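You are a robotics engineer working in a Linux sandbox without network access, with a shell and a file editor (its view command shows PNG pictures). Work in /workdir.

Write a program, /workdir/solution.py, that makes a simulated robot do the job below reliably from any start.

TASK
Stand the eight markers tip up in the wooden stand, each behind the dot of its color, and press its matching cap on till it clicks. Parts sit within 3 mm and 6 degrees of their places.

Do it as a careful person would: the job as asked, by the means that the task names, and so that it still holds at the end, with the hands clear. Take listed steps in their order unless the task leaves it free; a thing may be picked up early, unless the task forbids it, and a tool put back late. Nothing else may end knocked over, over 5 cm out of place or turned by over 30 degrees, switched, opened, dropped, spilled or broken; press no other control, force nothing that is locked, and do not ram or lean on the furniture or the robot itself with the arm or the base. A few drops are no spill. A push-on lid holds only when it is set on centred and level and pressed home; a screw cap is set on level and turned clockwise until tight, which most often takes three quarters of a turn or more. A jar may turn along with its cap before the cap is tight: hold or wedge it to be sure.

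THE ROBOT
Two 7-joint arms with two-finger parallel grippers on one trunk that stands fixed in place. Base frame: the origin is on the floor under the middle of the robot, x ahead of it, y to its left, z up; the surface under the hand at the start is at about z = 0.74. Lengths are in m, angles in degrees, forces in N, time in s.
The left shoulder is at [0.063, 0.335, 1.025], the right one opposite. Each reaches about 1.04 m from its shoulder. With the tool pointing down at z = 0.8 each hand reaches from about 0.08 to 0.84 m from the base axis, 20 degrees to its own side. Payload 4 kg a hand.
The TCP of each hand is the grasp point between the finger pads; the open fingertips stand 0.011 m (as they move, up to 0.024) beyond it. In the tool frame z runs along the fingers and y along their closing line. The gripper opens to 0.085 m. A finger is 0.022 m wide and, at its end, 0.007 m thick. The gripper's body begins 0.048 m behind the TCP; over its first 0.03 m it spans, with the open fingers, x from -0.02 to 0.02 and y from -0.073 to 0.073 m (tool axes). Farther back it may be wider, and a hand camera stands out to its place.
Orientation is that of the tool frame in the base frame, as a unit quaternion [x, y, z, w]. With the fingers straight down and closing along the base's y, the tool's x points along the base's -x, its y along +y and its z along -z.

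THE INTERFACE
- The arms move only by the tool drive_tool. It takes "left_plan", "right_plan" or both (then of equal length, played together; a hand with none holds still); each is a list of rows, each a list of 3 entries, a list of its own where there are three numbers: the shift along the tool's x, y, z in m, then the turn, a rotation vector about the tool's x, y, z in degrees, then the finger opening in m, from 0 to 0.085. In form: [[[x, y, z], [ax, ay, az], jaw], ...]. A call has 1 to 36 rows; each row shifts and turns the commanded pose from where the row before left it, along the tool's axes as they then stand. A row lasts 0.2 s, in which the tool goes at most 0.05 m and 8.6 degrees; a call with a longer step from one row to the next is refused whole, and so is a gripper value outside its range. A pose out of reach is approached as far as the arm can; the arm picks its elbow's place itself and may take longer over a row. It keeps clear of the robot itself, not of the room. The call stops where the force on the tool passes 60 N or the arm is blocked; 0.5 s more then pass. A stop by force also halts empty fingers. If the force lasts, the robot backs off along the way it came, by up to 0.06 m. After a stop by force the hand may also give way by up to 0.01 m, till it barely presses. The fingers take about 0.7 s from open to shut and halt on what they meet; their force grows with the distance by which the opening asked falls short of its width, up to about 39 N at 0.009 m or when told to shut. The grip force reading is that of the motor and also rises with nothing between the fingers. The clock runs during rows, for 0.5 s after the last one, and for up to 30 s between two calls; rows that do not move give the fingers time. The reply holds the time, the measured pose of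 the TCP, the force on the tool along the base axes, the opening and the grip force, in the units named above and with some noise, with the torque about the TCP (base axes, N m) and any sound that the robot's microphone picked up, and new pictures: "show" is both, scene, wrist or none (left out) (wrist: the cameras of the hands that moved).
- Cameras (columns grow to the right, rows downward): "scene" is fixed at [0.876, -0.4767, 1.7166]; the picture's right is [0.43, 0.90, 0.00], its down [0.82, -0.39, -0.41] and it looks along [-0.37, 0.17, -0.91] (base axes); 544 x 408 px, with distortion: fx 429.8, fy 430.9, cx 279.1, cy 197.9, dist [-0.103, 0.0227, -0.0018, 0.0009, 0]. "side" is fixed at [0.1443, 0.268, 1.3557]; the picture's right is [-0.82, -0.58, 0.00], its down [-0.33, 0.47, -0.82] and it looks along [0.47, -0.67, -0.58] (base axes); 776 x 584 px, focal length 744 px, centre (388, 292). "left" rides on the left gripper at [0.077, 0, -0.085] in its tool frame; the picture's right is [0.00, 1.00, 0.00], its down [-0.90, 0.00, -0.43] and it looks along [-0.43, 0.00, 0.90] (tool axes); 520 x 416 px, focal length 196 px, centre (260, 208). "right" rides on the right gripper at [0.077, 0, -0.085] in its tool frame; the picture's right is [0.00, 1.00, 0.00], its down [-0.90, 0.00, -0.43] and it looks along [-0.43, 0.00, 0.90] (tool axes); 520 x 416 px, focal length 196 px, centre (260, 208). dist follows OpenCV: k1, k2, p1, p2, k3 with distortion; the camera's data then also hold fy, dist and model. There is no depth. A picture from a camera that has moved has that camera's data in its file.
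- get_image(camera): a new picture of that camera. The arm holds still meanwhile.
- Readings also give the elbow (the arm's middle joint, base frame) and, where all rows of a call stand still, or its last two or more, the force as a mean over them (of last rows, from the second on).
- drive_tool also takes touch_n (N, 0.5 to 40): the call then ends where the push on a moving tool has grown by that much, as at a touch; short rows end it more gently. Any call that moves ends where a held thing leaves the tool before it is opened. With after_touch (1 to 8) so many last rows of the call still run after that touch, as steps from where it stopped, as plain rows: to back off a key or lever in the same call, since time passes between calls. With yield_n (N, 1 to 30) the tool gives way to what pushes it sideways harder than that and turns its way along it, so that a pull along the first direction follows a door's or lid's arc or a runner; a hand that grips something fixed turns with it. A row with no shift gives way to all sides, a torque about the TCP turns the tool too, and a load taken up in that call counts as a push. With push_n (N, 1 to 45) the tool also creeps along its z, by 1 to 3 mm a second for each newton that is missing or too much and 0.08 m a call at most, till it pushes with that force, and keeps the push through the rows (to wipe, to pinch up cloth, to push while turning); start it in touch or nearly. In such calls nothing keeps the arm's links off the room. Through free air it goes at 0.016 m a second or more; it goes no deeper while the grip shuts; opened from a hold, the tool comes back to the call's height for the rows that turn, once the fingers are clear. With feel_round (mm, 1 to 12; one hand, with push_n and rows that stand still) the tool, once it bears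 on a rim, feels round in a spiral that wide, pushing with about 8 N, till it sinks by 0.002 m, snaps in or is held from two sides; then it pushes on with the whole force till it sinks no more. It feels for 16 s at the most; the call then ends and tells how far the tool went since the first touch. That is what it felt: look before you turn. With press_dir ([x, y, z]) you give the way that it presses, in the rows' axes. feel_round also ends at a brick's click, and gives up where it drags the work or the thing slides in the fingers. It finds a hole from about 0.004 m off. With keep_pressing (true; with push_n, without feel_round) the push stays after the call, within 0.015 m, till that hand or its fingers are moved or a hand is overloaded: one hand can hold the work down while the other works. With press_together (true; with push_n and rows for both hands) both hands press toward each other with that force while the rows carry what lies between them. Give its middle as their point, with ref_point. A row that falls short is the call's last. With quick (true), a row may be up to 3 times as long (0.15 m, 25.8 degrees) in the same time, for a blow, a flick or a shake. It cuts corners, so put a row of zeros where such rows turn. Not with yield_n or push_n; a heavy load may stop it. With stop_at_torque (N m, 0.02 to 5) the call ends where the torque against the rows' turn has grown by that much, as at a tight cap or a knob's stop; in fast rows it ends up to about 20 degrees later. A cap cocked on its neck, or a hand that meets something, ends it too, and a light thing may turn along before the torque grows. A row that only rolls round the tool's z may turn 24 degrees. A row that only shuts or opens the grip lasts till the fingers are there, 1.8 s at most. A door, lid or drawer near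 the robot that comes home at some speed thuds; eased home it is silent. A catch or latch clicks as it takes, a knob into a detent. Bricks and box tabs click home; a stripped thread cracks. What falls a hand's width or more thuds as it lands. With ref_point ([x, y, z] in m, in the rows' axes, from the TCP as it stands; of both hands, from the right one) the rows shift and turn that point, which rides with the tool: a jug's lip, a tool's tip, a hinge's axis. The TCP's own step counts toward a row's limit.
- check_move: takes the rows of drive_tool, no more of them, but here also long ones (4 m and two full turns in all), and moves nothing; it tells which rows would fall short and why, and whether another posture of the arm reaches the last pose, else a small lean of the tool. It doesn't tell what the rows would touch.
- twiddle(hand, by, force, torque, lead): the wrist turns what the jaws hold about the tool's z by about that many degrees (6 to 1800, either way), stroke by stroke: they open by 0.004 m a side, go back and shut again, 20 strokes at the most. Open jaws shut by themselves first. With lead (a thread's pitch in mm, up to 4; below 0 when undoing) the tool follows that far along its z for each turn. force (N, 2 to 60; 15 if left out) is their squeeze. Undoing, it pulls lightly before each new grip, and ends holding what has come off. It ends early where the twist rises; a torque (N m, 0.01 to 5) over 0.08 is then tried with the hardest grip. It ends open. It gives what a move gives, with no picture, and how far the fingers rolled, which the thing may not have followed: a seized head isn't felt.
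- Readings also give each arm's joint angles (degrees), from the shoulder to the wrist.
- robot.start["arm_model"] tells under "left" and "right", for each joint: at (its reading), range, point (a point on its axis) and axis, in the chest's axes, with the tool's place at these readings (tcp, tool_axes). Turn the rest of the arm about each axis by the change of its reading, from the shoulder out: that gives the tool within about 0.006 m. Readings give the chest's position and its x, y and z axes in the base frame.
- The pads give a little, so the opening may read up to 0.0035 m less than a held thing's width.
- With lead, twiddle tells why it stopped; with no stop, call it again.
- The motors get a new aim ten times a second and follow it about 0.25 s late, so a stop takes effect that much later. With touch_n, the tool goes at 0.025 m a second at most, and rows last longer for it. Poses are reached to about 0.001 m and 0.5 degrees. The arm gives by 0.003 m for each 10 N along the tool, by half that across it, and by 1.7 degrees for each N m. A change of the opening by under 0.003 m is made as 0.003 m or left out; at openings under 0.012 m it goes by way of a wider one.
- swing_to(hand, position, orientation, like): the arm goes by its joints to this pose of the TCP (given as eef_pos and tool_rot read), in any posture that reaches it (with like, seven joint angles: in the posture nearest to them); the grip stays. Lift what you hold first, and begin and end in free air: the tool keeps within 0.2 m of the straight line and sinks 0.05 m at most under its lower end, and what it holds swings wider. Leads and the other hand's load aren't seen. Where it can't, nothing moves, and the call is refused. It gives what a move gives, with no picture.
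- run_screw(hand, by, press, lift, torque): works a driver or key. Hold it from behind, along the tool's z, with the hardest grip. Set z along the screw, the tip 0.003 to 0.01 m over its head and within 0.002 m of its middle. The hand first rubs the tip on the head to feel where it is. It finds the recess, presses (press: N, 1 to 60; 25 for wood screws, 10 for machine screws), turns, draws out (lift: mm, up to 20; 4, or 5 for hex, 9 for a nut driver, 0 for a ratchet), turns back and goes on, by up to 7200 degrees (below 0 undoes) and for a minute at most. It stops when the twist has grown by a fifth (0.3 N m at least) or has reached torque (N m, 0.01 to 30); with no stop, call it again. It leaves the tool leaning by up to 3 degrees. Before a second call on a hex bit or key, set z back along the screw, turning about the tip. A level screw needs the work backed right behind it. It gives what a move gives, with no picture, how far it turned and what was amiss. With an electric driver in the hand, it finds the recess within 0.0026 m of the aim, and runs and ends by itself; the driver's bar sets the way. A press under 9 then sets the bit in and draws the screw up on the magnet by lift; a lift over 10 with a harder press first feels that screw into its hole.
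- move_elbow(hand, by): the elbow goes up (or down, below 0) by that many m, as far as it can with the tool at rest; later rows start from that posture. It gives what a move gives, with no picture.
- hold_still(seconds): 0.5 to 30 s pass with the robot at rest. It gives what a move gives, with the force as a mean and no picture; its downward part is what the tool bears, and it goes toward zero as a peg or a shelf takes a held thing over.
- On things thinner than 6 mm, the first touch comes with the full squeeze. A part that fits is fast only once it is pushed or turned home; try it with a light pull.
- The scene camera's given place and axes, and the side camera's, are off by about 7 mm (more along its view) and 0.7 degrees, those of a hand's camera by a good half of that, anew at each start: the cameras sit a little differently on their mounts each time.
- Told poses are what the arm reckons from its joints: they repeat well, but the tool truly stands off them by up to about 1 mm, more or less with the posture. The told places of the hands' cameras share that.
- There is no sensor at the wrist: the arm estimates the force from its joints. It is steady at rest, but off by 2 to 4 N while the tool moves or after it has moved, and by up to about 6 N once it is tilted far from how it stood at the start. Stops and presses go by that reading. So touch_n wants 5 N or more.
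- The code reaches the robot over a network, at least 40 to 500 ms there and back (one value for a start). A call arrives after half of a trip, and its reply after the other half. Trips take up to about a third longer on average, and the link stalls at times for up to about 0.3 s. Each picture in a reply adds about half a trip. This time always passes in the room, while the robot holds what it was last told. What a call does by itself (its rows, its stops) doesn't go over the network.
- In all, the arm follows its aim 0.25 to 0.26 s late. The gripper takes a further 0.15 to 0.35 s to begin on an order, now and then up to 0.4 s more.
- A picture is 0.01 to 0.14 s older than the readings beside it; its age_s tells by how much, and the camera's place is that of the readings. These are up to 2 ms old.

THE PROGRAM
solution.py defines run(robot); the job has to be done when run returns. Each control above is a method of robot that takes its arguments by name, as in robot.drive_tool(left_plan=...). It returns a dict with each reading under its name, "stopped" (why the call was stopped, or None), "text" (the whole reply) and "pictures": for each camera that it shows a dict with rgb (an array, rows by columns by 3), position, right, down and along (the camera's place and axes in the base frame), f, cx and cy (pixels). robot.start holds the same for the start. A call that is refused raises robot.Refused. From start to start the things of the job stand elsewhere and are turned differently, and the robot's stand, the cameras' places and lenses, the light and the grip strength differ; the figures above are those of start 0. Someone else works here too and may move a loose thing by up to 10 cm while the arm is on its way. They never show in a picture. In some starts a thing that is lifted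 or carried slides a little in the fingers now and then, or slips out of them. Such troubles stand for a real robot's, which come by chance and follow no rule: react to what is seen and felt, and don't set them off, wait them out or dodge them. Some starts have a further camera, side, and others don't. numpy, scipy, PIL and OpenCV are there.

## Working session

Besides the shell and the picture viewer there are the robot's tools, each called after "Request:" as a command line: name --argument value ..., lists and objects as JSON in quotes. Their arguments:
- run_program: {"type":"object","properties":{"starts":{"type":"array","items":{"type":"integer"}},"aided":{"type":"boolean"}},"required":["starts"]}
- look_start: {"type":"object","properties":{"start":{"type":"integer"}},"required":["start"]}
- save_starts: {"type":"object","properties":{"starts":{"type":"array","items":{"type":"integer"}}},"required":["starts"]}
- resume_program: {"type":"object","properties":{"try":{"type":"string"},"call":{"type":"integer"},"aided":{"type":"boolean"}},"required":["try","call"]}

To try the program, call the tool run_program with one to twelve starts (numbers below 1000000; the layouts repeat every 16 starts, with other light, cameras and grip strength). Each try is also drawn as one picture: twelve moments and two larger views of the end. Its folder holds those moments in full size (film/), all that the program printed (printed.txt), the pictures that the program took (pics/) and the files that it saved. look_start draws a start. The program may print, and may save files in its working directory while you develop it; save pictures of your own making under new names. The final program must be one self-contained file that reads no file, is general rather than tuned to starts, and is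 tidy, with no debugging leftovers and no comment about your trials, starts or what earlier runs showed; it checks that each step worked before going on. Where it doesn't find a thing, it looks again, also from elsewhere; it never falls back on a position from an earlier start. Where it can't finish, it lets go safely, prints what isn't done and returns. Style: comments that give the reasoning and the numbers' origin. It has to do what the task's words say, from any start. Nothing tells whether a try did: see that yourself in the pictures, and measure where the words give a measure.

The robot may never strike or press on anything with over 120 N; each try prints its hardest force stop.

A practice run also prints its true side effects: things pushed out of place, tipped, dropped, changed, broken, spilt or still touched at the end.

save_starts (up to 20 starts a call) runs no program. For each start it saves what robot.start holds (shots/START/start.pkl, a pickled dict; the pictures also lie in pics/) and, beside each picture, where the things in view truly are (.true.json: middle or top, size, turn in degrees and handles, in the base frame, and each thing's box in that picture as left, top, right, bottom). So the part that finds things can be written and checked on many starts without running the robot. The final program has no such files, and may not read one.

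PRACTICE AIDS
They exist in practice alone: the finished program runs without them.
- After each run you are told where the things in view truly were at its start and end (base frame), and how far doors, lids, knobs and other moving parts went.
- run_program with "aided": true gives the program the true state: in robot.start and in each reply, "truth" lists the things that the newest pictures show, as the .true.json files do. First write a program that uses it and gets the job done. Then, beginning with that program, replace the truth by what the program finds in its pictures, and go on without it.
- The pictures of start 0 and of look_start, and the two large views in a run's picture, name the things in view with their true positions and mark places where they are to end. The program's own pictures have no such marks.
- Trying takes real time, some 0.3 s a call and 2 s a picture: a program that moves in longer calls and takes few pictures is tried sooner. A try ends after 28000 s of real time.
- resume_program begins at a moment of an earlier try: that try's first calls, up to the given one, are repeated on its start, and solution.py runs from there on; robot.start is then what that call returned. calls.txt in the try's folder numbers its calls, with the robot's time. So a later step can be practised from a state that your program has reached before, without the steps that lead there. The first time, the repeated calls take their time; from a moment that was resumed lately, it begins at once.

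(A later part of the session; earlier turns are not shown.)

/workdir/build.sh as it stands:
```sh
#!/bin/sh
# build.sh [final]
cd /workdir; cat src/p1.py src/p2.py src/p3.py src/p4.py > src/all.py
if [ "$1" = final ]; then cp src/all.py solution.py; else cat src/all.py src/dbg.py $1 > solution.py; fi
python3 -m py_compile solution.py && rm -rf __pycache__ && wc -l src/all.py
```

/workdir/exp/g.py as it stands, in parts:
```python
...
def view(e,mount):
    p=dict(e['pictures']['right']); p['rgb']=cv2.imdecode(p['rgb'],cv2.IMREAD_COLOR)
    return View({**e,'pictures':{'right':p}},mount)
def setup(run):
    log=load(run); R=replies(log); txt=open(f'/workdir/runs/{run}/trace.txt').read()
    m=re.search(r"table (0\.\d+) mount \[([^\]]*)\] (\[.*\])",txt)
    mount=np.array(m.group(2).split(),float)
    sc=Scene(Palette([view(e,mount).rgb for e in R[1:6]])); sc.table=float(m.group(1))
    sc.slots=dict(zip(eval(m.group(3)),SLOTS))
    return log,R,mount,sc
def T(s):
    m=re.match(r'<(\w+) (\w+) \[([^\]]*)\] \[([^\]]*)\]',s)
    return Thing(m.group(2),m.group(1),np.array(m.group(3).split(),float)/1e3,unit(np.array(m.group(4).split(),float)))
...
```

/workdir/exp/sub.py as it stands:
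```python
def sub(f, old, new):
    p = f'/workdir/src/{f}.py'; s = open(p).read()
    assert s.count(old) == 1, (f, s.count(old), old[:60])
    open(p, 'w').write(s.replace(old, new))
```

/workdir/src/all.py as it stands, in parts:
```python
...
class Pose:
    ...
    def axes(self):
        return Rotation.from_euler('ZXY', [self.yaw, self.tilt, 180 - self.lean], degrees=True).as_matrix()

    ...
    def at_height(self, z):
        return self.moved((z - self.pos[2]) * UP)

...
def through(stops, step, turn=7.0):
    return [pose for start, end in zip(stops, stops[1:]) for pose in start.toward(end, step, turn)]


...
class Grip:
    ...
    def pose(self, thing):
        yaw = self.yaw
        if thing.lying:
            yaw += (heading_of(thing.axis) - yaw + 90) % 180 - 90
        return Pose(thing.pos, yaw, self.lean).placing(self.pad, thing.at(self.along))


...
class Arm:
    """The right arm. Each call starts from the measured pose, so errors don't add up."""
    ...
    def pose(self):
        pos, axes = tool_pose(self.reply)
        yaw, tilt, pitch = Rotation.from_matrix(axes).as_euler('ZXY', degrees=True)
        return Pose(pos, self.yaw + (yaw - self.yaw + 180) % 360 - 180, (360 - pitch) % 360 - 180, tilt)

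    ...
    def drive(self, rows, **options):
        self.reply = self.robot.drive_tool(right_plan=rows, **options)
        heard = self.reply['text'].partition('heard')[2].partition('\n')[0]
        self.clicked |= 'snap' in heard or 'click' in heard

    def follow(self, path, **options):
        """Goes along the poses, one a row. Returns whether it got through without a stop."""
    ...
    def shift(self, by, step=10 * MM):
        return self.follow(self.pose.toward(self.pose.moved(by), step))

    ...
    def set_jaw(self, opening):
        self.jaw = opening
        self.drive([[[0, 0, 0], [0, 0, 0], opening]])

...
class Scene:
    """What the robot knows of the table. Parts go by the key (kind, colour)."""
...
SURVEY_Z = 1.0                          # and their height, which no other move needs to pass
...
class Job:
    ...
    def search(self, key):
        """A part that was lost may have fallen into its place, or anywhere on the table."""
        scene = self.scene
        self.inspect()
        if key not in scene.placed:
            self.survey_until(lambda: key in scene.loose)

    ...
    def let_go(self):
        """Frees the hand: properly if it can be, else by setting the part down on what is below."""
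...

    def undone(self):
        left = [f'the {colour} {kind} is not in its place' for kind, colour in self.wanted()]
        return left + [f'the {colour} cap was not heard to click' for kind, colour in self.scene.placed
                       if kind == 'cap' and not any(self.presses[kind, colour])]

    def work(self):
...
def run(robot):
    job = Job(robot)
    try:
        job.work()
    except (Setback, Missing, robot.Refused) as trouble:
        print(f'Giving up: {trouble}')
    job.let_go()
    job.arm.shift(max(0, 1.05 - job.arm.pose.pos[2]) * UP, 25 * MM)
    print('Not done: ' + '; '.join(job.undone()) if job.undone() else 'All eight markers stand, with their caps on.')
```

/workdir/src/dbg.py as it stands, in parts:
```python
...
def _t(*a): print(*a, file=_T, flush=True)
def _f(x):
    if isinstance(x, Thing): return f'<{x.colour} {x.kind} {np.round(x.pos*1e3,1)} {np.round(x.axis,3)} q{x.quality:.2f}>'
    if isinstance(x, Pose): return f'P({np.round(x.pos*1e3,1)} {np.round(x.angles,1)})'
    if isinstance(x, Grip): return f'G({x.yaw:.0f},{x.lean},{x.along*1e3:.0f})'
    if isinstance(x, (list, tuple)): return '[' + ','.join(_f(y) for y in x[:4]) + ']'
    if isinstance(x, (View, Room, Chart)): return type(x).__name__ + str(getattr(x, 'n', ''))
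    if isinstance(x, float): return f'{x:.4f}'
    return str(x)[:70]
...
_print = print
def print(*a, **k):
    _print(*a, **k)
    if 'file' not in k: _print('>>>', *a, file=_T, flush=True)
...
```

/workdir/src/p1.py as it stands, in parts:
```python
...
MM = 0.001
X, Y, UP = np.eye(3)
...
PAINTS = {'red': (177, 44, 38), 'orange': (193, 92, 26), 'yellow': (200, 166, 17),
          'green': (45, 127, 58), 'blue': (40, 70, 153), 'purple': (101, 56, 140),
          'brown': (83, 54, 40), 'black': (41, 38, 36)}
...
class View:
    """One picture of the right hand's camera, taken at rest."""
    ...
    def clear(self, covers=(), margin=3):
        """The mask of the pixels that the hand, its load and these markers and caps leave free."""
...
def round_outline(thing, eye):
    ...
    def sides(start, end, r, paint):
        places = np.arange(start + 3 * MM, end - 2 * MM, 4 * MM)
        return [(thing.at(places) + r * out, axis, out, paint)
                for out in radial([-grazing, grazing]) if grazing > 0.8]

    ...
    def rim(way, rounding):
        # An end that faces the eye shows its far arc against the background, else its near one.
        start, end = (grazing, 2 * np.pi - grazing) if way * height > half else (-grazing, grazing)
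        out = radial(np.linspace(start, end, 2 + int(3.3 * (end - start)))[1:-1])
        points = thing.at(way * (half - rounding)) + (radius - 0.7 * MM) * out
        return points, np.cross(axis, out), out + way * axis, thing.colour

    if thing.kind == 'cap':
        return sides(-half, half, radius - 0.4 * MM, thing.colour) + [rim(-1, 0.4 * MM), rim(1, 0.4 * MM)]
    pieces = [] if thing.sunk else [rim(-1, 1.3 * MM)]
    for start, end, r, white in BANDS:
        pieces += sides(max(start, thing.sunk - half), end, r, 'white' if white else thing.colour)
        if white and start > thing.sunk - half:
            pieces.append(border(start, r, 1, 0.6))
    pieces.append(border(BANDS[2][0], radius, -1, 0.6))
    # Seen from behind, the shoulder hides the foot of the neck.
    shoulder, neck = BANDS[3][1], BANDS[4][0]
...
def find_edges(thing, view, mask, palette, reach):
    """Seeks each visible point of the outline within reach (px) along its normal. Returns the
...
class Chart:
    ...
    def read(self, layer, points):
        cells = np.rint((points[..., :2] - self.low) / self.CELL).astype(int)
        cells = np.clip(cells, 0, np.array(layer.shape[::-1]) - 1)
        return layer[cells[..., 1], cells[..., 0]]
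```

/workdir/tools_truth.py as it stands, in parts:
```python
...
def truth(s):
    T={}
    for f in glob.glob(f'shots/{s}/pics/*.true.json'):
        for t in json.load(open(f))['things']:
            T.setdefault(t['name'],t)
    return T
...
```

View /workdir/v/a.png

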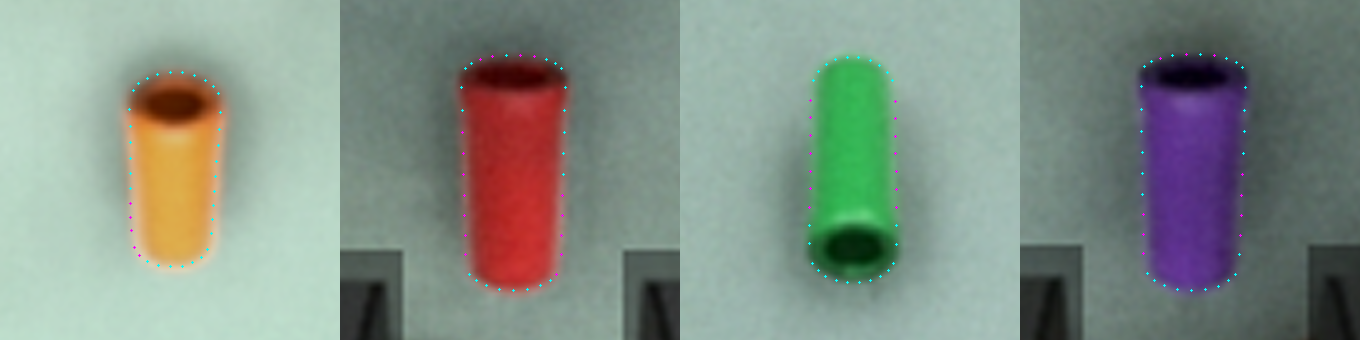

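```bash
cd /workdir && cat > exp/s16.py <<'E'
exec(open('/workdir/exp/g.py').read())
import glob,multiprocessing
cv2.setNumThreads(1)
def one(run):
    log,R,mount,sc=setup(run); txt=open(f'/workdir/runs/{run}/trace.txt').read(); out=[]
    for m in re.finditer(r'find -> (<\w+ cap.*?>).*\[View(\d+)\]',txt):
        t=T(m.group(1)); v=view(R[int(m.group(2))],mount)
        if np.linalg.norm(v.origin-t.pos)>.22: continue
        P,n,off,su=find_edges(t,v,v.clear(),sc.palette,3)
        rel=P-t.pos; a=rel@t.axis; r=np.linalg.norm(rel-np.outer(a,t.axis),axis=1)
        side=(abs(r-8.6*MM)<.1*MM)&(su>.5)
        depth=(P-v.origin)@v.axes[:,2]
        if side.sum()>8: out.append((t.lying,t.colour,np.mean((off*depth/v.focal)[side])*1e3))
    return out
if __name__=='__main__':
    runs=[r[5:] for r in sorted(glob.glob('runs/01[23]_*'))]
    rows=sum(multiprocessing.Pool(2).map(one,runs,1),[])
    for ly in True,False:
        print(ly,[(c,np.percentile([r[2] for r in rows if r[0]==ly and r[1]==c] or [0],[10,50,90]).round(2).tolist()) for c in PAINTS])
E
python3 exp/s16.py
```

```text
True [('red', [-0.69, -0.35, -0.15]), ('orange', [-0.29, -0.11, 0.12]), ('yellow', [-0.11, 0.04, 0.12]), ('green', [-0.59, -0.33, 0.06]), ('blue', [-0.36, -0.23, -0.13]), ('purple', [-0.66, -0.3, -0.08]), ('brown', [-0.69, -0.62, -0.35]), ('black', [-0.54, -0.51, -0.36])]
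False [('red', [-0.5, -0.32, -0.17]), ('orange', [-0.44, -0.29, -0.1]), ('yellow', [-0.58, -0.32, -0.15]), ('green', [-0.37, -0.23, -0.09]), ('blue', [-0.4, -0.25, -0.13]), ('purple', [-0.35, -0.25, -0.08]), ('brown', [-0.41, -0.23, -0.08]), ('black', [-0.48, -0.28, -0.18])]
```

```bash
cd /workdir && cat exp/s11.py; cat exp/gr.py; python3 exp/gr.py cap 2>&1 | tail -12 | cut -c1-220
```

```text
exec(open('/workdir/exp/g.py').read())
import os
cases=pickle.load(open('exp/grips.pkl','rb')); pals={}
def V(d):
    v=View.__new__(View); v.__dict__.update(d); v.rgb=v.rgb.astype(np.float32); return v
acc=collections.defaultdict(list); rng=np.random.default_rng(0); slid=collections.defaultdict(list)
ang=lambda t:np.degrees(np.arctan2(-t.axis[0],-t.axis[2]))
for run,step,n,p,vd in cases:
    t=Thing(**p)
    if run not in pals: pals[run]=setup(run)[3].palette
    j=Job.__new__(Job); j.scene=Scene(pals[run]); j.held=t; v=V(vd); j.check_grip(v); h=j.held
    d=np.r_[(h.pos-t.pos)*1e3,(ang(h)-ang(t)+180)%360-180,h.quality]
    acc[t.kind,step].append(d)
    if abs(d[3])>2.5 or abs(d[:3]).max()>2 or h is t: print(run,step,n,t.colour,t.kind,d.round(1),h is t)
    # as if it had slid
    s=replace(t,pos=t.pos+t.axis*rng.uniform(-5,5)*MM+np.cross(t.axis,Y)*rng.uniform(-2,2)*MM,axis=Rotation.from_rotvec(np.radians(rng.uniform(-6,6))*Y).apply(t.axis))
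    j.held=s; j.check_grip(v); g=j.held
    e=g.at(-HALF_LENGTH[t.kind])-t.at(-HALF_LENGTH[t.kind])
    slid[t.kind,step].append(np.abs([1e3*e@t.axis,1e3*e@np.cross(t.axis,Y),(ang(g)-ang(t)+180)%360-180]))
for k,a in acc.items(): print(k,len(a),np.mean(a,0).round(2),np.std(a,0).round(2),'minq',np.percentile(np.array(a)[:,4],[0,5]).round(2),'| slid',np.percentile(slid[k],[50,90,99],axis=0).round(1).tolist())
import re,sys,glob,numpy as np
# per set_in_place: first prior, final estimate, gaps
for run in sorted(glob.glob('runs/01[12]_*')):
    L=open(f'{run}/trace.txt').read().split('\n'); out=[]
    for i,l in enumerate(L):
        if l.startswith('set_in_place') and sys.argv[1] in l:
            g=[];gaps=[]
            for m in L[i+1:]:
                if re.match(r'(take|set_in|inspect|press_with|>>>)',m): break
                a=re.match(r'\s+grip View\d+ <\w+ \w+ \[(.*?)\] \[(.*?)\] q\S+ -> (?:<\w+ \w+ \[(.*?)\] \[(.*?)\]|KEPT)',m)
                if a:
                    f=lambda p,x:np.r_[np.array(p.split(),float),np.degrees(np.arctan2(*(-np.array(x.split(),float))[[0,2]]))]
                    if not g: g.append(f(a.group(1),a.group(2)))
                    if a.group(3) and not gaps: g.append(f(a.group(3),a.group(4)))
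                a=re.match(r'\s+lower_to .* -> (\S+)',m)
                if a: gaps.append(round(float(a.group(1))*1e3))
            if g and gaps: d=g[-1]-g[0]; out.append('%s(%.1f %.1f %.0f°)%s'%(l.split(',')[1][:3],d[0],d[2],d[3],','.join(map(str,gaps))))
    print(run[5:],*out)
011_start7 red(0.4 0.2 -1°)2 ora(0.0 0.2 -1°)2 yel(0.5 -0.1 -0°)2 gre(0.6 0.3 -1°)2 blu(0.7 0.4 -1°)2 pur(-0.1 0.5 -1°)2 bro(0.0 0.5 -0°)2 bla(0.2 0.2 -1°)2
011_start8 bla(-0.5 -0.8 0°)2 bro(0.5 0.1 -0°)2 pur(0.1 0.2 -1°)2 blu(-0.3 -0.1 -1°)2 gre(0.2 0.0 -1°)2 yel(0.4 0.2 0°)2 ora(0.3 0.0 -0°)2 red(0.2 0.1 -1°)2
012_start16 red(0.1 0.7 -1°)2 ora(0.2 0.7 -1°)2 yel(0.6 0.8 -1°)2 gre(-0.2 0.2 -1°)2 blu(0.1 0.5 -1°)2 pur(-0.3 0.0 -1°)2 bro(-0.3 0.7 -1°)2
012_start20 red(0.1 0.0 -0°)2 ora(0.0 -1.0 2°)4 yel(0.3 0.0 -1°)3 gre(0.3 0.3 -1°)2 blu(0.4 0.5 -1°)2 pur(0.1 0.2 -1°)2 bro(-0.1 0.2 -1°)2 bla(-0.2 0.2 -1°)2
012_start21 red(-0.2 0.3 -0°)2 ora(0.7 -2.3 3°)8,10,10,10,10 ora(-0.1 -0.6 0°)11,35,6 yel(0.4 -0.1 -0°)3 gre(0.0 0.0 -0°)3 blu(0.0 -0.1 -0°)3 pur(0.4 0.1 -1°)3 bro(0.0 0.7 0°)2 bla(0.3 0.4 -1°)2
012_start25 red(0.2 0.2 -0°)2 ora(0.4 -1.8 2°)5 yel(0.9 -0.1 1°)3 gre(0.0 0.3 -0°)2 blu(0.1 0.0 -1°)3 pur(0.1 0.0 -0°)2 bro(0.0 0.3 0°)2 bla(-0.1 -0.1 -1°)2
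012_start26 red(0.2 0.5 -1°)2 ora(0.3 0.5 -1°)2 yel(0.4 0.4 -1°)2 gre(0.0 0.7 -2°)2 blu(-0.2 0.5 -2°)2 pur(-0.4 0.2 -2°)2 bro(-0.5 0.6 -1°)2 bla(-0.5 0.3 -2°)2
012_start27 red(0.3 0.5 -1°)3 ora(0.8 0.1 0°)2 yel(0.4 -0.1 0°)2 gre(0.3 0.2 -1°)3 blu(0.3 -0.1 0°)2 pur(0.0 0.0 -0°)3 bro(0.0 0.1 -0°)2 bla(0.5 0.1 -0°)3
012_start28 red(-0.7 -1.0 0°)1 ora(0.1 0.1 -0°)2 yel(0.1 0.3 -1°)2 gre(0.0 0.0 -0°)3 blu(0.0 0.3 -1°)2 pur(0.0 0.2 -1°)3 bro(0.1 0.3 -1°)2 bla(-0.2 0.2 -1°)2
012_start29 red(0.1 -0.2 -0°)3 ora(0.1 -0.1 -0°)2 yel(0.1 -0.1 -0°)2 gre(0.0 -0.3 -0°)2 blu(0.5 -0.1 0°)3 pur(0.4 0.3 -0°)3 bro(0.1 -0.2 0°)2 bla(0.2 0.2 -0°)2
012_start30 bla(-0.2 0.2 -1°)2 bro(0.2 0.2 -0°)2 pur(0.2 0.4 -1°)2 blu(-0.1 0.3 -1°)2 gre(-0.3 0.2 -1°)2 yel(0.0 0.2 -1°)2 ora(0.0 0.2 -1°)2 red(0.6 0.8 -1°)2
012_start31 red(-0.2 -0.1 -1°)3 ora(0.4 0.3 -0°)2 yel(0.2 0.3 -0°)3 gre(0.5 0.3 -1°)3 blu(-0.2 0.1 -1°)2 pur(0.2 0.3 -0°)2 bro(-0.3 -0.1 -1°)2 bla(0.1 0.2 -1°)2
```

```bash
cd /workdir && python3 exp/s11.py | tail -12 | cut -c1-250; python3 - <<'E'
exec(open('/workdir/exp/sub.py').read())
sub('p1',"return sides(-half, half, radius - 0.4 * MM, thing.colour)","return sides(-half, half, radius - 0.7 * MM, thing.colour)")
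E
./build.sh;  python3 exp/s11.py | tail -12 | cut -c1-250; python3 exp/reg.py > v/reg_after.txt; sed -n '1,4p;7,8p;11,12p' v/reg_after.txt | cut -c1-300; sed -i 's/01\[12\]_/013_/' exp/gr.py; python3 exp/gr.py cap | cut -c1-220; python3 exp/gr.py marker | cut -c1-220
```

```text
1491 src/all.py
find cap red 0.75/0.82/0.93 ora 0.71/0.84/0.93 yel 0.71/0.82/0.92 gre 0.74/0.81/0.94 blu 0.76/0.85/0.95 pur 0.79/0.85/0.95 bro 0.60/0.65/0.90 bla 0.58/0.66/0.94
find marker red 0.79/0.80/0.90 ora 0.63/0.81/0.91 yel 0.52/0.76/0.90 gre 0.57/0.78/0.90 blu 0.67/0.80/0.92 pur 0.53/0.76/0.91 bro 0.61/0.78/0.86 bla 0.66/0.77/0.90
seat1 cap red 0.87/0.88/0.94 ora 0.79/0.82/0.97 yel 0.83/0.87/0.95 gre 0.87/0.92/0.97 blu 0.87/0.92/0.98 pur 0.90/0.91/0.97 bro 0.67/0.81/0.97 bla 0.75/0.88/0.97
seat1 marker red 0.60/0.63/0.74 ora 0.64/0.65/0.74 yel 0.61/0.63/0.77 gre 0.59/0.59/0.78 blu 0.66/0.68/0.78 pur 0.67/0.68/0.78 bro 0.57/0.64/0.72 bla 0.61/0.62/0.78
lowest
start29 yellowm V52/5 q0.52 d3.3 w0.17orange; start8 purplem V47/5 q0.53 d1.0 w0.00; start29 purplem V52/5 q0.54 d0.2 w0.17black; start8 purplem V41/5 q0.56 d0.2 w0.00; start29 greenm V52/5 q0.57 d0.2 w0.19black; start29 blackc V71/5 q0.58 d0.0 w0.00; start29 brownc V156/1 q0.60 d0.0 w0.00;
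wrong
start4 blackm V73/1 q0.88 d0.4 w0.53brown; start8 brownm V37/1 q0.86 d1.3 w0.48orange; start1 brownm V67/1 q0.84 d1.2 w0.47orange; start4 brownm V1/5 q0.83 d0.3 w0.46orange; start4 yellowm V37/1 q0.92 d1.0 w0.45orange; start8 brownm V1/5 q0.87 d0.3 w0.43orange; start29 brownm V52/5 q0.77 d0.2 w0.42o
013_start32 red(-0.3 0.2 -1°)2 ora(-0.1 0.0 -1°)2 yel(0.0 0.4 -1°)2 gre(0.4 0.2 -1°)2 blu(-0.1 -0.1 -1°)2 pur(0.0 0.3 -1°)3 bro(-0.4 0.2 -1°)2 bla(-0.8 -0.6 -0°)2
013_start33 red(0.3 0.3 -0°)2 ora(0.5 0.5 -1°)3 yel(0.0 -0.2 -1°)2 gre(0.5 0.4 -1°)2 blu(0.1 0.0 -1°)2 pur(0.6 0.0 -1°)3 bro(0.0 0.0 -1°)2 bla(0.3 0.1 -1°)2
013_start34 red(-0.1 0.3 -1°)2 ora(0.0 0.3 -1°)2 yel(0.3 0.3 -0°)2 gre(0.1 0.5 -1°)2 blu(0.0 0.1 -1°)2 pur(0.2 -0.3 0°)3 bro(0.7 0.8 -1°)1 bla(0.7 1.0 -1°)2
013_start35 red(0.1 0.2 -1°)3 ora(0.0 0.0 -1°)2 yel(0.6 0.4 -0°)2 gre(0.3 0.4 -1°)2 blu(0.4 0.2 -0°)2 pur(0.4 0.0 -0°)2 bro(-0.3 0.0 -1°)2 bla(-0.4 0.6 -1°)2
013_start38 red(0.1 0.1 -0°)2 ora(0.1 -0.2 0°)3 yel(0.9 0.0 -0°)2 gre(-0.3 0.4 0°)2 blu(0.2 0.0 -0°)2 pur(-0.1 -0.2 -0°)3 bro(-0.1 0.0 -0°)2 bla(0.3 0.1 -0°)2
013_start39 red(-0.1 0.3 -1°)2 ora(-0.2 0.2 -1°)2 yel(0.3 0.7 -1°)1 gre(-0.3 0.4 -2°)2 blu(-0.2 0.3 -2°)2 pur(-0.1 0.4 -2°)2 bro(-0.4 0.2 -2°)2 bla(0.0 1.2 -1°)1
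013_start40 bla(-0.2 0.7 -2°)2 bro(-0.3 0.8 -2°)2 pur(0.4 0.7 -1°)1 blu(-0.5 0.7 -2°)2 gre(0.1 0.9 -2°)2 yel(0.5 0.9 -1°)2 ora(0.3 0.6 -1°)2 red(-0.2 0.6 -1°)2
013_start45 red(-0.2 0.5 -2°)2 ora(-0.3 0.2 -1°)2 yel(0.1 0.5 -1°)2 gre(0.2 0.6 -2°)2 blu(-0.1 0.7 -2°)2 pur(0.2 0.6 -1°)2 bro(-0.7 0.3 -2°)2 bla(-0.8 0.5 -3°)2
013_start32 red(0.0 -0.1 -1°)2 ora(0.3 -0.5 -1°)1 yel(0.0 -0.6 -1°)1 gre(-0.3 0.1 -1°)1 blu(0.0 -0.5 -1°)2 pur(0.3 0.0 -1°)1 bro(-0.3 -0.7 -1°)2 bla(1.5 1.4 -1°)1
013_start33 red(-0.2 0.0 -0°)1 ora(0.1 -0.6 -0°)1 yel(-0.1 -0.3 -0°)1 gre(0.3 0.2 -1°)1 blu(0.1 -0.2 -1°)1 pur(-0.1 0.0 -1°)1 bro(0.1 -0.1 -1°)1 bla(0.0 0.2 -0°)1
013_start34 red(0.2 -0.5 -1°)1 ora(0.0 -0.5 -1°)1 yel(-0.1 -0.6 -1°)2 gre(0.2 0.0 -1°)1 blu(-0.1 -0.1 -1°)1 pur(0.1 -0.5 -1°)1 bro(0.9 -0.8 -2°)1 bla(0.2 -0.2 -1°)1
013_start35 red(1.1 -0.9 -1°)1 ora(0.8 -0.9 -1°)1 yel(0.6 -0.4 -0°)1 gre(0.6 -0.6 -1°)1 blu(0.3 -0.9 -1°)1 pur(0.7 -0.9 -1°)1 bro(1.0 -0.5 -1°)1 bla(0.7 -0.5 -1°)1
013_start38 red(0.7 -0.5 -0°)1 ora(0.5 -0.7 -1°)1 yel(0.3 -0.6 -0°)1 gre(0.8 -1.2 -1°)1 blu(0.4 -0.9 -1°)1 pur(0.2 -1.0 -1°)1 bro(0.7 -0.4 -1°)1 bla(0.8 -0.3 -1°)0
013_start39 red(0.5 -0.2 -1°)1 ora(0.3 -1.0 -1°)1 yel(0.4 -0.7 -1°)1 gre(0.5 -0.6 -1°)1 blu(0.2 -0.5 -1°)1 pur(0.0 -0.2 -0°)1 bro(0.6 -0.9 -1°)1 bla(1.2 -0.9 -2°)1
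013_start40 bla(0.5 -0.8 -2°)1 bro(0.8 -1.1 -1°)2 pur(0.7 -0.6 -1°)1 blu(0.8 -0.4 -1°)2 gre(-0.7 0.5 -3°)1 yel(0.5 -0.5 -1°)1 ora(1.0 -0.3 -1°)1 red(0.2 0.5 -2°)2
013_start45 red(0.4 -1.2 -1°)2 ora(0.7 -1.4 -1°)2 yel(0.6 -0.9 -1°)1 gre(0.6 -1.5 -1°)2 blu(0.7 -0.7 -1°)1 pur(0.6 -0.4 -1°)1 bro(1.4 -1.5 -2°)1 bla(0.5 -0.6 -1°)1Traceback (most recent call last):
  File "/workdir/exp/s11.py", line 11, in <module>
    j=Job.__new__(Job); j.scene=Scene(pals[run]); j.held=t; v=V(vd); j.check_grip(v); h=j.held
                                                                     ~~~~~~~~~~~~^^^
  File "<string>", line 1117, in check_grip
  File "<string>", line 320, in fit
  File "<string>", line 193, in clear
AttributeError: 'View' object has no attribute 'load'
Traceback (most recent call last):
  File "/workdir/exp/s11.py", line 11, in <module>
    j=Job.__new__(Job); j.scene=Scene(pals[run]); j.held=t; v=V(vd); j.check_grip(v); h=j.held
                                                                     ~~~~~~~~~~~~^^^
  File "<string>", line 1117, in check_grip
  File "<string>", line 320, in fit
  File "<string>", line 193, in clear
AttributeError: 'View' object has no attribute 'load'
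```

```bash
cd /workdir && sed -i 's/v.rgb=v.rgb.astype(np.float32); return v/v.rgb=v.rgb.astype(np.float32); v.load=[]; return v/' exp/s11.py && python3 exp/s11.py | tail -8 | cut -c1-250; python3 - <<'E'
from PIL import Image
import glob
print(Image.open(glob.glob('/workdir/runs/013_start32/film/11_*')[0]).size)
E
```

```text
012_start28 put_down 40 blue marker [ 1.   0.2 -2.2  1.4  0.8] False
012_start28 put_down 61 black marker [ 1.4  0.2 -2.1  1.7  0.8] False
012_start29 put_down 92 blue marker [ 1.6 -0.2 -2.9  1.6  0.8] False
012_start29 put_down 113 black marker [ 1.4  0.3 -2.   1.5  0.8] False
('cap', 'put_down') 62 [ 0.43  0.01 -0.49  0.27  0.92] [0.61 0.12 0.79 0.67 0.07] minq [0.63 0.82] | slid [[0.4, 1.4, 2.1], [1.3, 2.7, 5.1], [2.6, 3.5, 5.8]]
('marker', 'put_down') 139 [ 0.75  0.05 -0.78  0.22  0.83] [0.62 0.23 0.93 1.14 0.05] minq [0.7  0.76] | slid [[0.8, 1.3, 1.1], [1.6, 3.7, 1.7], [2.3, 5.1, 2.4]]
('marker', 'set_in_place') 276 [ 0.32  0.04 -0.3  -0.62  0.75] [0.3  0.26 0.4  0.29 0.08] minq [0.42 0.61] | slid [[0.2, 0.4, 0.7], [0.5, 0.8, 1.4], [1.1, 2.3, 2.5]]
('cap', 'set_in_place') 278 [ 0.09 -0.03  0.1  -0.5   0.71] [0.27 0.17 0.31 0.48 0.15] minq [0.4  0.49] | slid [[1.7, 0.8, 1.9], [3.4, 2.0, 4.8], [4.5, 2.9, 6.4]]
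(640, 400)
```

View /workdir/v/b.png

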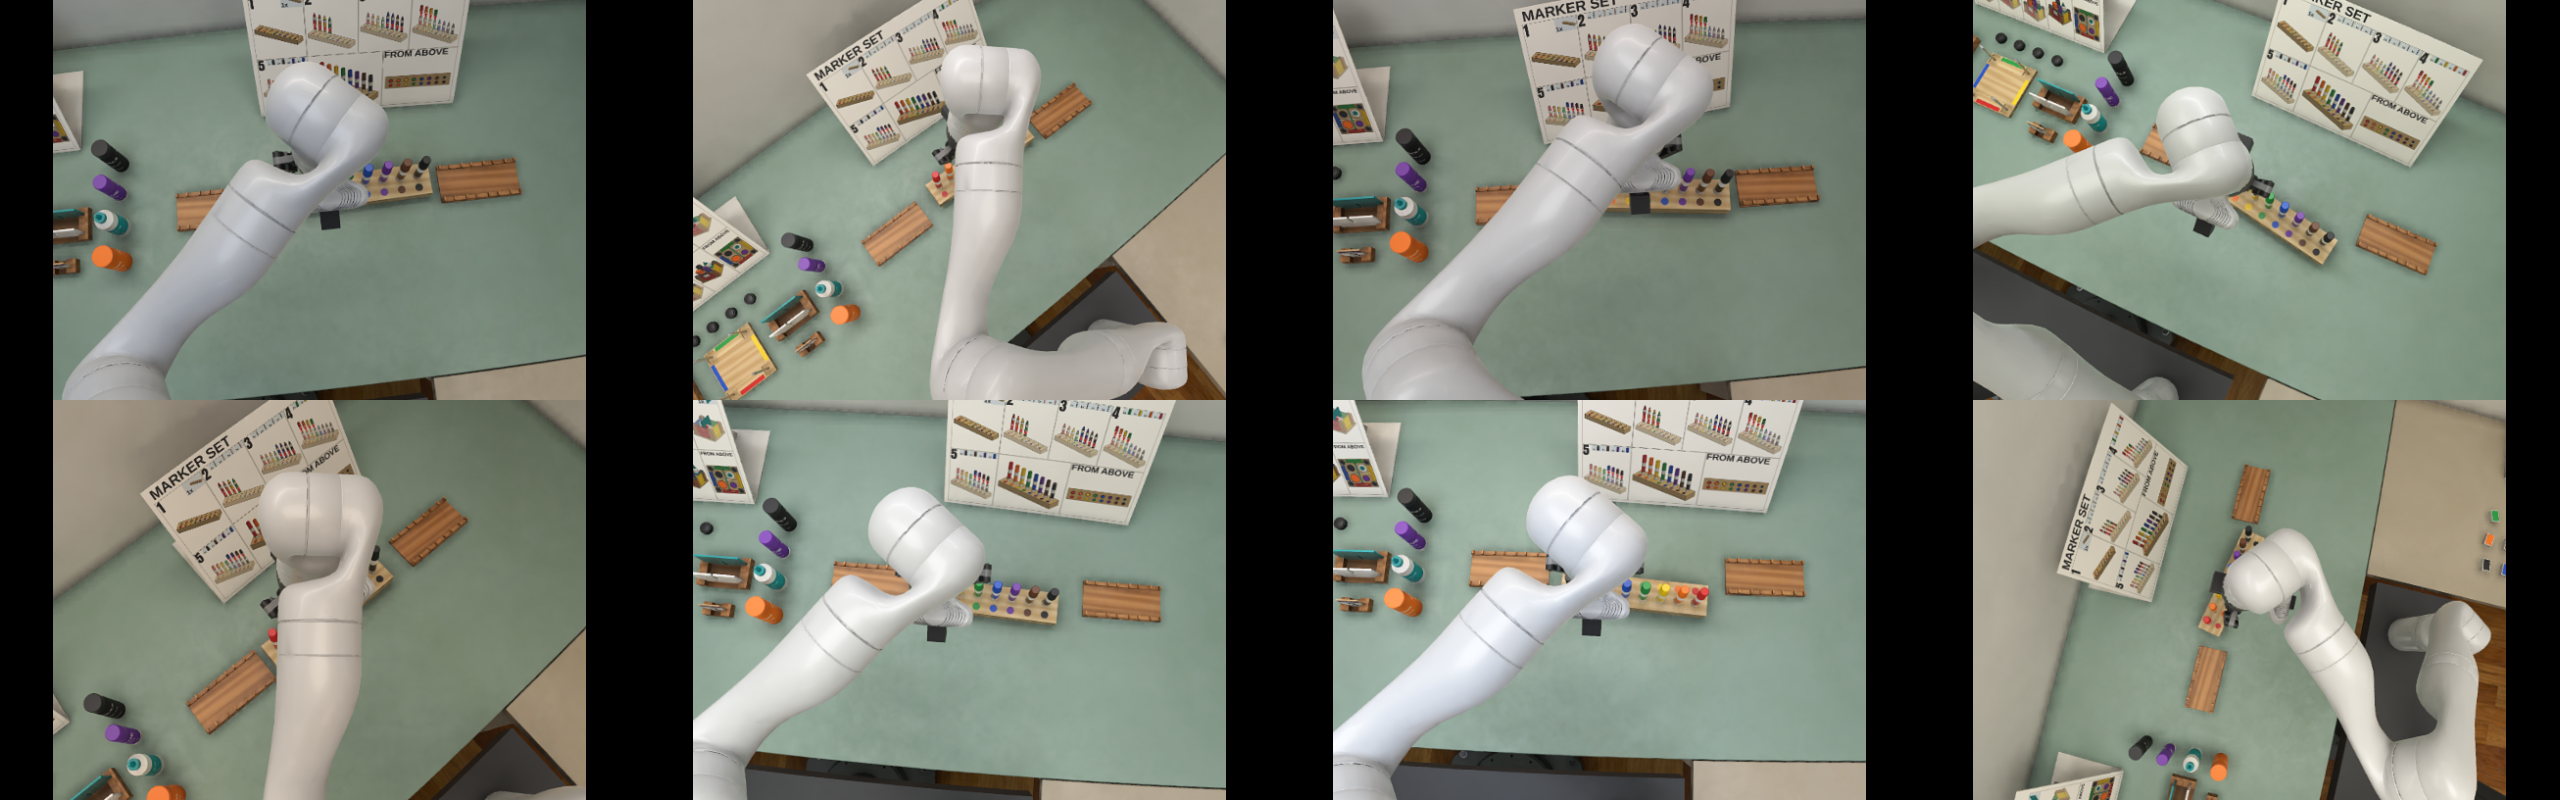

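```bash
cd /workdir && python3 - <<'E'
import glob,re
for run in sorted(glob.glob('runs/01[123]_*')):
    L=open(run+'/trace.txt').read().split('\n'); takes=0
    for i,l in enumerate(L):
        if l.startswith('take'): takes+=1; lt=l
        m=re.match(r'>>> (\w+) (\w+): (.*)',l)
        if m and 'not as it was' not in l:
            ev=[x for x in L[max(0,i-6):i] if re.match(r'\s+#',x)][-1:]
            step=[x.split()[0] for x in L[:i] if re.match(r'(take|put_down|set_in|find_mouth|press)',x)][-1]
            nxt=next((x for x in L[i:] if f'find -> <{m.group(1)} {m.group(2)}' in x),'')
            print(run[5:],takes,step,l[4:60],'|',re.sub(r'F \[.*?\]','',ev[0].strip())[:62] if ev else '','|',re.search(r'\[.*?>',nxt).group(0) if nxt else '')
E
```

```text
011_start1 5 put_down orange marker: the orange marker slipped out | #109 t255.5 [0.4394, -0.4037, 0.9045]  w 0.0 stopped in row 23 | [ 441.3 -401.7  748.1] [-0.006  1.     0.   ] q0.89>
011_start1 17 set_in_place brown marker: the brown marker slipped out | #335 t733.9 [0.4107, -0.1948, 0.969]  w 0.0 stopped in row 13  | [ 405.7 -190.3  748.1] [0.019 1.    0.   ] q0.89>
011_start1 19 put_down black marker: the black marker slipped out | #382 t836.2 [0.5899, -0.565, 0.9188]  w 0.0 stopped in row 7 ( | [ 591.1 -569.6  758.4] [ 0.738 -0.668  0.094] q0.82>
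011_start1 20 take black marker: the hand touched something | #405 t886.8 [0.5893, -0.5676, 0.782]  w 0.032 stopped in row 1 | [ 591.4 -570.3  759.9] [ 0.726 -0.67   0.158] q0.85>
011_start2 11 take green marker: the stand has moved |  | [ 593.4 -154.8  762. ] [1.    0.003 0.024] q0.90>
011_start2 12 put_down green marker: the stand has moved |  | [ 440.2 -381.2  748.2] [-0.007  1.     0.   ] q0.96>
011_start2 16 take purple marker: the stand has moved |  | [592.8 -60.8 761.3] [1.    0.001 0.019] q0.91>
011_start4 20 set_in_place black marker: it is nowhere to be seen |  | 
011_start4 27 set_in_place black marker: it is nowhere to be seen |  | 
011_start4 27 set_in_place black marker: it is nowhere to be seen |  | 
011_start4 27 set_in_place Not done: the black marker is not in its place; the blac |  | 
011_start5 15 take brown marker: no room for the hand |  | [ 692.5 -705.7  760.2] [ 1.    -0.     0.002] q0.78>
011_start5 16 take brown marker: no room for the hand |  | [ 692.5 -705.7  760.2] [ 1.    -0.     0.002] q0.78>
011_start5 17 take brown marker: no room for the hand |  | [ 692.5 -705.7  760.2] [ 1.    -0.     0.002] q0.78>
011_start5 18 take brown marker: no room for the hand |  | [ 692.5 -705.8  760.5] [ 1.    -0.001  0.002] q0.80>
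011_start5 19 take brown marker: no room for the hand |  | [ 692.5 -705.8  760.5] [ 1.    -0.001  0.002] q0.80>
011_start5 20 take brown marker: no room for the hand |  | [ 692.5 -705.8  760.5] [ 1.    -0.001  0.002] q0.80>
011_start5 21 take brown marker: no room for the hand |  | [ 692.9 -706.1  759.9] [ 1.    -0.002  0.004] q0.80>
011_start5 22 take brown marker: no room for the hand |  | [ 692.9 -706.1  759.9] [ 1.    -0.002  0.004] q0.80>
011_start5 23 take brown marker: no room for the hand |  | [ 692.9 -706.1  759.9] [ 1.    -0.002  0.004] q0.80>
011_start5 24 put_down black marker: the stand has moved |  | [ 460.6 -402.4  747.7] [-0.01  1.    0.  ] q0.91>
011_start5 29 take green cap: no room for the hand |  | [ 777.4 -562.5  758.7] [0. 0. 1.] q0.95>
011_start5 30 take green cap: no room for the hand |  | [ 777.4 -562.5  758.7] [0. 0. 1.] q0.95>
011_start5 31 take green cap: no room for the hand |  | [ 777.4 -562.5  758.7] [0. 0. 1.] q0.95>
011_start5 32 take green cap: no room for the hand |  | [ 777.4 -562.4  758.7] [0. 0. 1.] q0.95>
011_start5 33 take green cap: no room for the hand |  | [ 777.4 -562.4  758.7] [0. 0. 1.] q0.95>
011_start5 34 take green cap: no room for the hand |  | [ 777.4 -562.4  758.7] [0. 0. 1.] q0.95>
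011_start5 35 take green cap: no room for the hand |  | [ 777.3 -562.4  758.7] [0. 0. 1.] q0.96>
011_start5 36 take green cap: no room for the hand |  | [ 777.3 -562.4  758.7] [0. 0. 1.] q0.96>
011_start5 37 take green cap: no room for the hand |  | [ 777.3 -562.4  758.7] [0. 0. 1.] q0.96>
011_start5 40 take black cap: no room for the hand |  | [ 790.7 -293.7  758.7] [0. 0. 1.] q0.97>
011_start5 41 take black cap: no room for the hand |  | [ 790.7 -293.7  758.7] [0. 0. 1.] q0.97>
011_start5 42 take black cap: no room for the hand |  | [ 790.7 -293.7  758.7] [0. 0. 1.] q0.97>
011_start5 43 take black cap: no room for the hand |  | [ 790.7 -293.6  758.7] [0. 0. 1.] q0.97>
011_start5 44 take black cap: no room for the hand |  | [ 790.7 -293.6  758.7] [0. 0. 1.] q0.97>
011_start5 45 take black cap: no room for the hand |  | [ 790.7 -293.6  758.7] [0. 0. 1.] q0.97>
011_start5 46 take black cap: no room for the hand |  | [ 791.2 -294.2  758.7] [0. 0. 1.] q0.95>
011_start5 47 take black cap: no room for the hand |  | [ 791.2 -294.2  758.7] [0. 0. 1.] q0.95>
011_start5 49 put_down brown marker: the arm fell short | #707 t973.0 [0.6886, -0.7056, 0.7775]  w 0.0324 | [ 685.1 -706.   760.2] [ 1.    -0.001 -0.   ] q0.83>
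011_start5 49 put_down brown marker: no room for the hand |  | [ 685.1 -706.   760.2] [ 1.    -0.001 -0.   ] q0.83>
011_start5 49 put_down brown marker: no room for the hand |  | [ 685.1 -706.   760.2] [ 1.    -0.001 -0.   ] q0.83>
011_start5 49 put_down brown marker: the arm fell short |  | [ 685.1 -706.   760.2] [ 1.    -0.001 -0.   ] q0.83>
011_start5 49 put_down brown marker: no room for the hand |  | [ 685.1 -706.   760.2] [ 1.    -0.001 -0.   ] q0.83>
011_start5 49 put_down brown marker: no room for the hand |  | [ 685.1 -706.   760.2] [ 1.    -0.001 -0.   ] q0.83>
011_start5 49 put_down brown marker: the arm fell short |  | [ 685.1 -706.   760.2] [ 1.    -0.001 -0.   ] q0.83>
011_start5 49 put_down brown marker: no room for the hand |  | [ 685.1 -706.   760.2] [ 1.    -0.001 -0.   ] q0.83>
011_start5 49 put_down brown marker: no room for the hand |  | [ 685.1 -706.   760.2] [ 1.    -0.001 -0.   ] q0.83>
011_start5 51 take brown marker: no room for the hand |  | [ 685.4 -706.   760. ] [1.    0.    0.003] q0.80>
011_start5 52 take brown marker: no room for the hand |  | [ 685.4 -706.   760. ] [1.    0.    0.003] q0.80>
011_start5 53 take brown marker: no room for the hand |  | [ 685.4 -706.   760. ] [1.    0.    0.003] q0.80>
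011_start5 54 take brown marker: no room for the hand |  | [ 685.2 -706.   760.2] [ 1.    -0.001  0.002] q0.82>
011_start5 55 take brown marker: no room for the hand |  | [ 685.2 -706.   760.2] [ 1.    -0.001  0.002] q0.82>
011_start5 56 take brown marker: no room for the hand |  | [ 685.2 -706.   760.2] [ 1.    -0.001  0.002] q0.82>
011_start5 57 take brown marker: no room for the hand |  | 
011_start5 58 take brown marker: no room for the hand |  | 
011_start5 59 take brown marker: no room for the hand |  | 
011_start5 59 take Not done: the brown marker is not in its place; the brow |  | 
011_start6 2 put_down red cap: the red cap slipped out | #57 t122.1 [0.4383, -0.4156, 0.8412]  w 0.0 stopped in row 4 ( | [ 438.6 -361.5  749.1] [-0.021  1.     0.   ] q0.87>
011_start6 4 take green cap: the hand touched something | #102 t221.3 [0.6105, -0.5221, 0.7692]  w 0.032 | [ 611.6 -521.9  749.1] [-0.994  0.108  0.   ] q0.75>
011_start6 5 take green cap: the hand touched something | #110 t231.8 [0.6115, -0.5221, 0.7694]  w 0.032 | [ 611.5 -522.2  749.1] [-0.994  0.106  0.   ] q0.86>
011_start6 6 take green cap: the hand touched something | #118 t242.4 [0.6115, -0.5227, 0.7696]  w 0.032 stopped in row  | [ 611.1 -521.4  749.1] [-0.994  0.111  0.   ] q0.88>
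011_start6 7 take green cap: the hand touched something | #134 t278.2 [0.6118, -0.5217, 0.7695]  w 0.032 | [ 611.4 -522.   749.1] [-0.993  0.117  0.   ] q0.91>
011_start6 8 take green cap: the hand touched something | #142 t288.8 [0.6114, -0.5224, 0.7694]  w 0.032 | [ 611.2 -522.2  749.1] [-0.994  0.109  0.   ] q0.88>
011_start6 13 put_down orange marker: the orange marker slipped out | #226 t448.6 [0.4471, -0.4334, 0.9172]  w 0.0 stopped in row 20 | [ 442.7 -449.   748.1] [0.276 0.961 0.   ] q0.92>
011_start6 22 set_in_place purple marker: the purple marker slipped out | #410 t794.6 [0.4172, -0.236, 0.9695]  w 0.0 stopped in row 15  | [ 409.6 -203.1  748.1] [0. 1. 0.] q0.89>
011_start6 29 take orange cap: the stand was out of sight |  | [ 662.7 -248.1  759.1] [0. 0. 1.] q0.74>
011_start6 35 take brown cap: the stand was out of sight |  | [ 705.2 -341.1  759.1] [0. 0. 1.] q0.79>
011_start7 24 take green cap: the stand was out of sight |  | [ 639.7 -434.1  758.9] [0. 0. 1.] q0.97>
011_start8 10 set_in_place brown marker: the stand was out of sight |  | 
011_start8 10 set_in_place brown marker: the stand was out of sight |  | 
011_start8 14 put_down blue marker: the blue marker slipped out | #293 t539.5 [0.3819, -0.3624, 0.9203]  w 0.0 stopped in row 22 | [ 356.6 -362.1  748.1] [-0.041  0.999  0.   ] q0.90>
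011_start8 18 take yellow marker: the stand was out of sight |  | [592.8 -14.1 759.5] [1.    0.003 0.016] q0.81>
011_start8 20 set_in_place yellow marker: the yellow marker slipped out | #415 t769.0 [0.3766, -0.3548, 0.9696]  w 0.0 stopped in row 10 | [ 375.3 -374.5  748.1] [-0.019  1.     0.   ] q0.77>
011_start8 23 set_in_place orange marker: the orange marker slipped out | #484 t887.1 [0.4402, -0.2535, 0.8653]  w 0.0 stopped in row 3  | [ 436.2 -262.9  748.1] [-0.074  0.997  0.   ] q0.87>
011_start8 24 set_in_place orange marker: the orange marker slipped out | #512 t940.3 [0.4349, -0.2567, 0.9462]  w 0.0 stopped in row 7  | [ 443.1 -274.6  748.1] [-0.059  0.998  0.   ] q0.89>
012_start16 28 take black cap: it is gone |  | [ 651.  -421.3  759. ] [0. 0. 1.] q0.82>
012_start16 30 take black cap: it is gone |  | [ 650.9 -421.8  759. ] [0. 0. 1.] q0.79>
012_start16 32 take black cap: it is gone |  | [ 650.7 -421.6  759. ] [0. 0. 1.] q0.81>
012_start16 34 take black cap: it is gone |  | [ 650.9 -421.5  759. ] [0. 0. 1.] q0.82>
012_start16 36 take black cap: no room for the hand |  | [ 651.  -421.8  759. ] [0. 0. 1.] q0.78>
012_start16 37 take black cap: no room for the hand |  | [ 651.  -421.8  759. ] [0. 0. 1.] q0.78>
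012_start16 38 take black cap: no room for the hand |  | [ 651.  -421.8  759. ] [0. 0. 1.] q0.78>
012_start16 39 take black cap: no room for the hand |  | [ 651.  -421.8  759. ] [0. 0. 1.] q0.78>
012_start16 41 take black cap: it is gone |  | [ 650.9 -421.6  759. ] [0. 0. 1.] q0.81>
012_start16 43 take black cap: it is gone |  | [ 650.9 -421.6  759. ] [0. 0. 1.] q0.79>
012_start16 44 take black cap: it is gone |  | [ 650.6 -421.9  759. ] [0. 0. 1.] q0.79>
012_start16 45 take black cap: it is gone |  | [ 650.9 -421.5  759. ] [0. 0. 1.] q0.83>
012_start16 47 take black cap: no room for the hand |  | [ 650.5 -421.6  759. ] [0. 0. 1.] q0.78>
012_start16 48 take black cap: no room for the hand |  | [ 650.5 -421.6  759. ] [0. 0. 1.] q0.78>
012_start16 49 take black cap: it is gone |  | [ 650.8 -421.6  759. ] [0. 0. 1.] q0.81>
012_start16 51 take black cap: it is gone |  | [ 650.8 -421.5  759. ] [0. 0. 1.] q0.84>
012_start16 52 take black cap: it is gone |  | [ 651.2 -421.6  759. ] [0. 0. 1.] q0.79>
012_start16 54 take black cap: it is gone |  | 
012_start16 54 take Not done: the black cap is not in its place |  | 
012_start21 20 set_in_place orange cap: it does not go in | #467 t820.9 [0.6303, -0.2906, 0.8882]  w 0.0185 stopped in row | 
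012_start29 18 set_in_place black marker: the black marker slipped out | #447 t912.4 [0.5318, -0.4962, 0.9689]  w 0.0 stopped in row 20 | [ 489.  -318.2  748.6] [-0.331  0.944  0.   ] q0.77>
012_start30 7 put_down brown marker: the brown marker slipped out | #144 t313.5 [0.4414, -0.4024, 0.8901]  w 0.0 stopped in row 24 | [ 441.1 -375.   748. ] [0.001 1.    0.   ] q0.83>
013_start32 7 put_down orange marker: the orange marker slipped out | #151 t307.4 [0.5428, -0.5457, 0.9195]  w 0.0 stopped in row 12 | [ 465.  -608.7  748.3] [-0.887 -0.462  0.   ] q0.78>
013_start33 9 put_down green marker: the green marker slipped out | #181 t334.1 [0.4403, -0.4037, 0.9187]  w 0.0 stopped in row 21 | [ 435.2 -401.7  748.2] [0.084 0.996 0.   ] q0.86>
013_start34 6 set_in_place red marker: the red marker slipped out | #132 t274.3 [0.4169, -0.3753, 0.8729]  w 0.0 stopped in row 6  | [ 419.9 -388.9  748.7] [0.006 1.    0.   ] q0.86>
013_start34 7 set_in_place red marker: the red marker slipped out | #158 t328.4 [0.4202, -0.3815, 0.8459]  w 0.0 stopped in row 3  | [ 415.2 -391.8  748.7] [0.003 1.    0.   ] q0.81>
013_start40 19 set_in_place yellow marker: the yellow marker slipped out | #369 t658.3 [0.4418, -0.3868, 0.9704]  w 0.0 stopped in row 15 | [ 452.5 -319.2  748.4] [0.206 0.979 0.   ] q0.79>
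```

```bash
cd /workdir && python3 - <<'E'
exec(open('/workdir/exp/sub.py').read())
sub('p4',"""    def undone(self):
""","""    def withdraw(self):
        \"\"\"Leaves the hand empty, high up and beside the work.\"\"\"
        self.let_go()
        raised = self.arm.pose.at_height(max(self.arm.pose.pos[2], SURVEY_Z))
        self.arm.follow(through([self.arm.pose, raised, replace(raised, pos=np.array([0.35, -0.65, 1.05]))], 25 * MM))

    def undone(self):
""")
sub('p4',"""    job.let_go()
    job.arm.shift(max(0, 1.05 - job.arm.pose.pos[2]) * UP, 25 * MM)
""","""    job.withdraw()
""")
E
cat > exp/drop_tail.py <<'E'

# ======================= dev only: emulated drops over the cluttered part of the table
_MAX = 1700
_rng = np.random.default_rng(); _D = {'n': 0, 'armed': False}
_take0 = Job.take
def _take1(self, key):
    _take0(self, key); _D['armed'] = _rng.random() < 0.22 and _D['n'] < 7
Job.take = _take1
_follow0 = Arm.follow
def _follow1(self, path, **o):
    if _D['armed'] and self.jaw == 0 and self.holding and not o and len(path) > 6:
        idx = [i for i, p in enumerate(path[:33]) if p.pos[0] > 0.48 and p.pos[2] > 0.80]
        if len(idx) >= 3:
            i = int(_rng.choice(idx)); _D['armed'] = False; _D['n'] += 1
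            rows = self.rows(path)[:i + 3]
            for r in rows[max(0, i - 1):]: r[2] = 0.028
            self.drive(rows); self.yaw = path[len(rows) - 1].yaw
            self.set_jaw(0.028); self.set_jaw(0)
            _t('DROP', _f(_J[0].held), _f(path[i]))
            return True
    return _follow0(self, path, **o)
Arm.follow = _follow1
_rt0 = Scene.read_table
def _rt1(self, views, wanted):
    _rt0(self, views, wanted)
    for k, c in wanted:
        t = _J[0].robot.truth.get(f'{c} marker' + ' cap' * (k == 'cap'))
        if t and ((k, c) not in self.loose or np.linalg.norm(self.loose[k, c].pos - t['centre']) > 0.006):
            _t('   MISS', c, k, t['centre'], 'tilt', t['tilt'], _f(self.loose.get((k, c))))
Scene.read_table = _rt1
_pr = print
def print(*a, **k):
    if 'file' in k: return _print(*a, **k)
    _print('>>>', *a, file=_T, flush=True)
    if str(a[0]).startswith(('All', 'Not', 'Giv', 'CALL', 'calls', 'Trace')): _print(*a)
E
./build.sh exp/drop_tail.py
```

```text
1496 src/all.py
```

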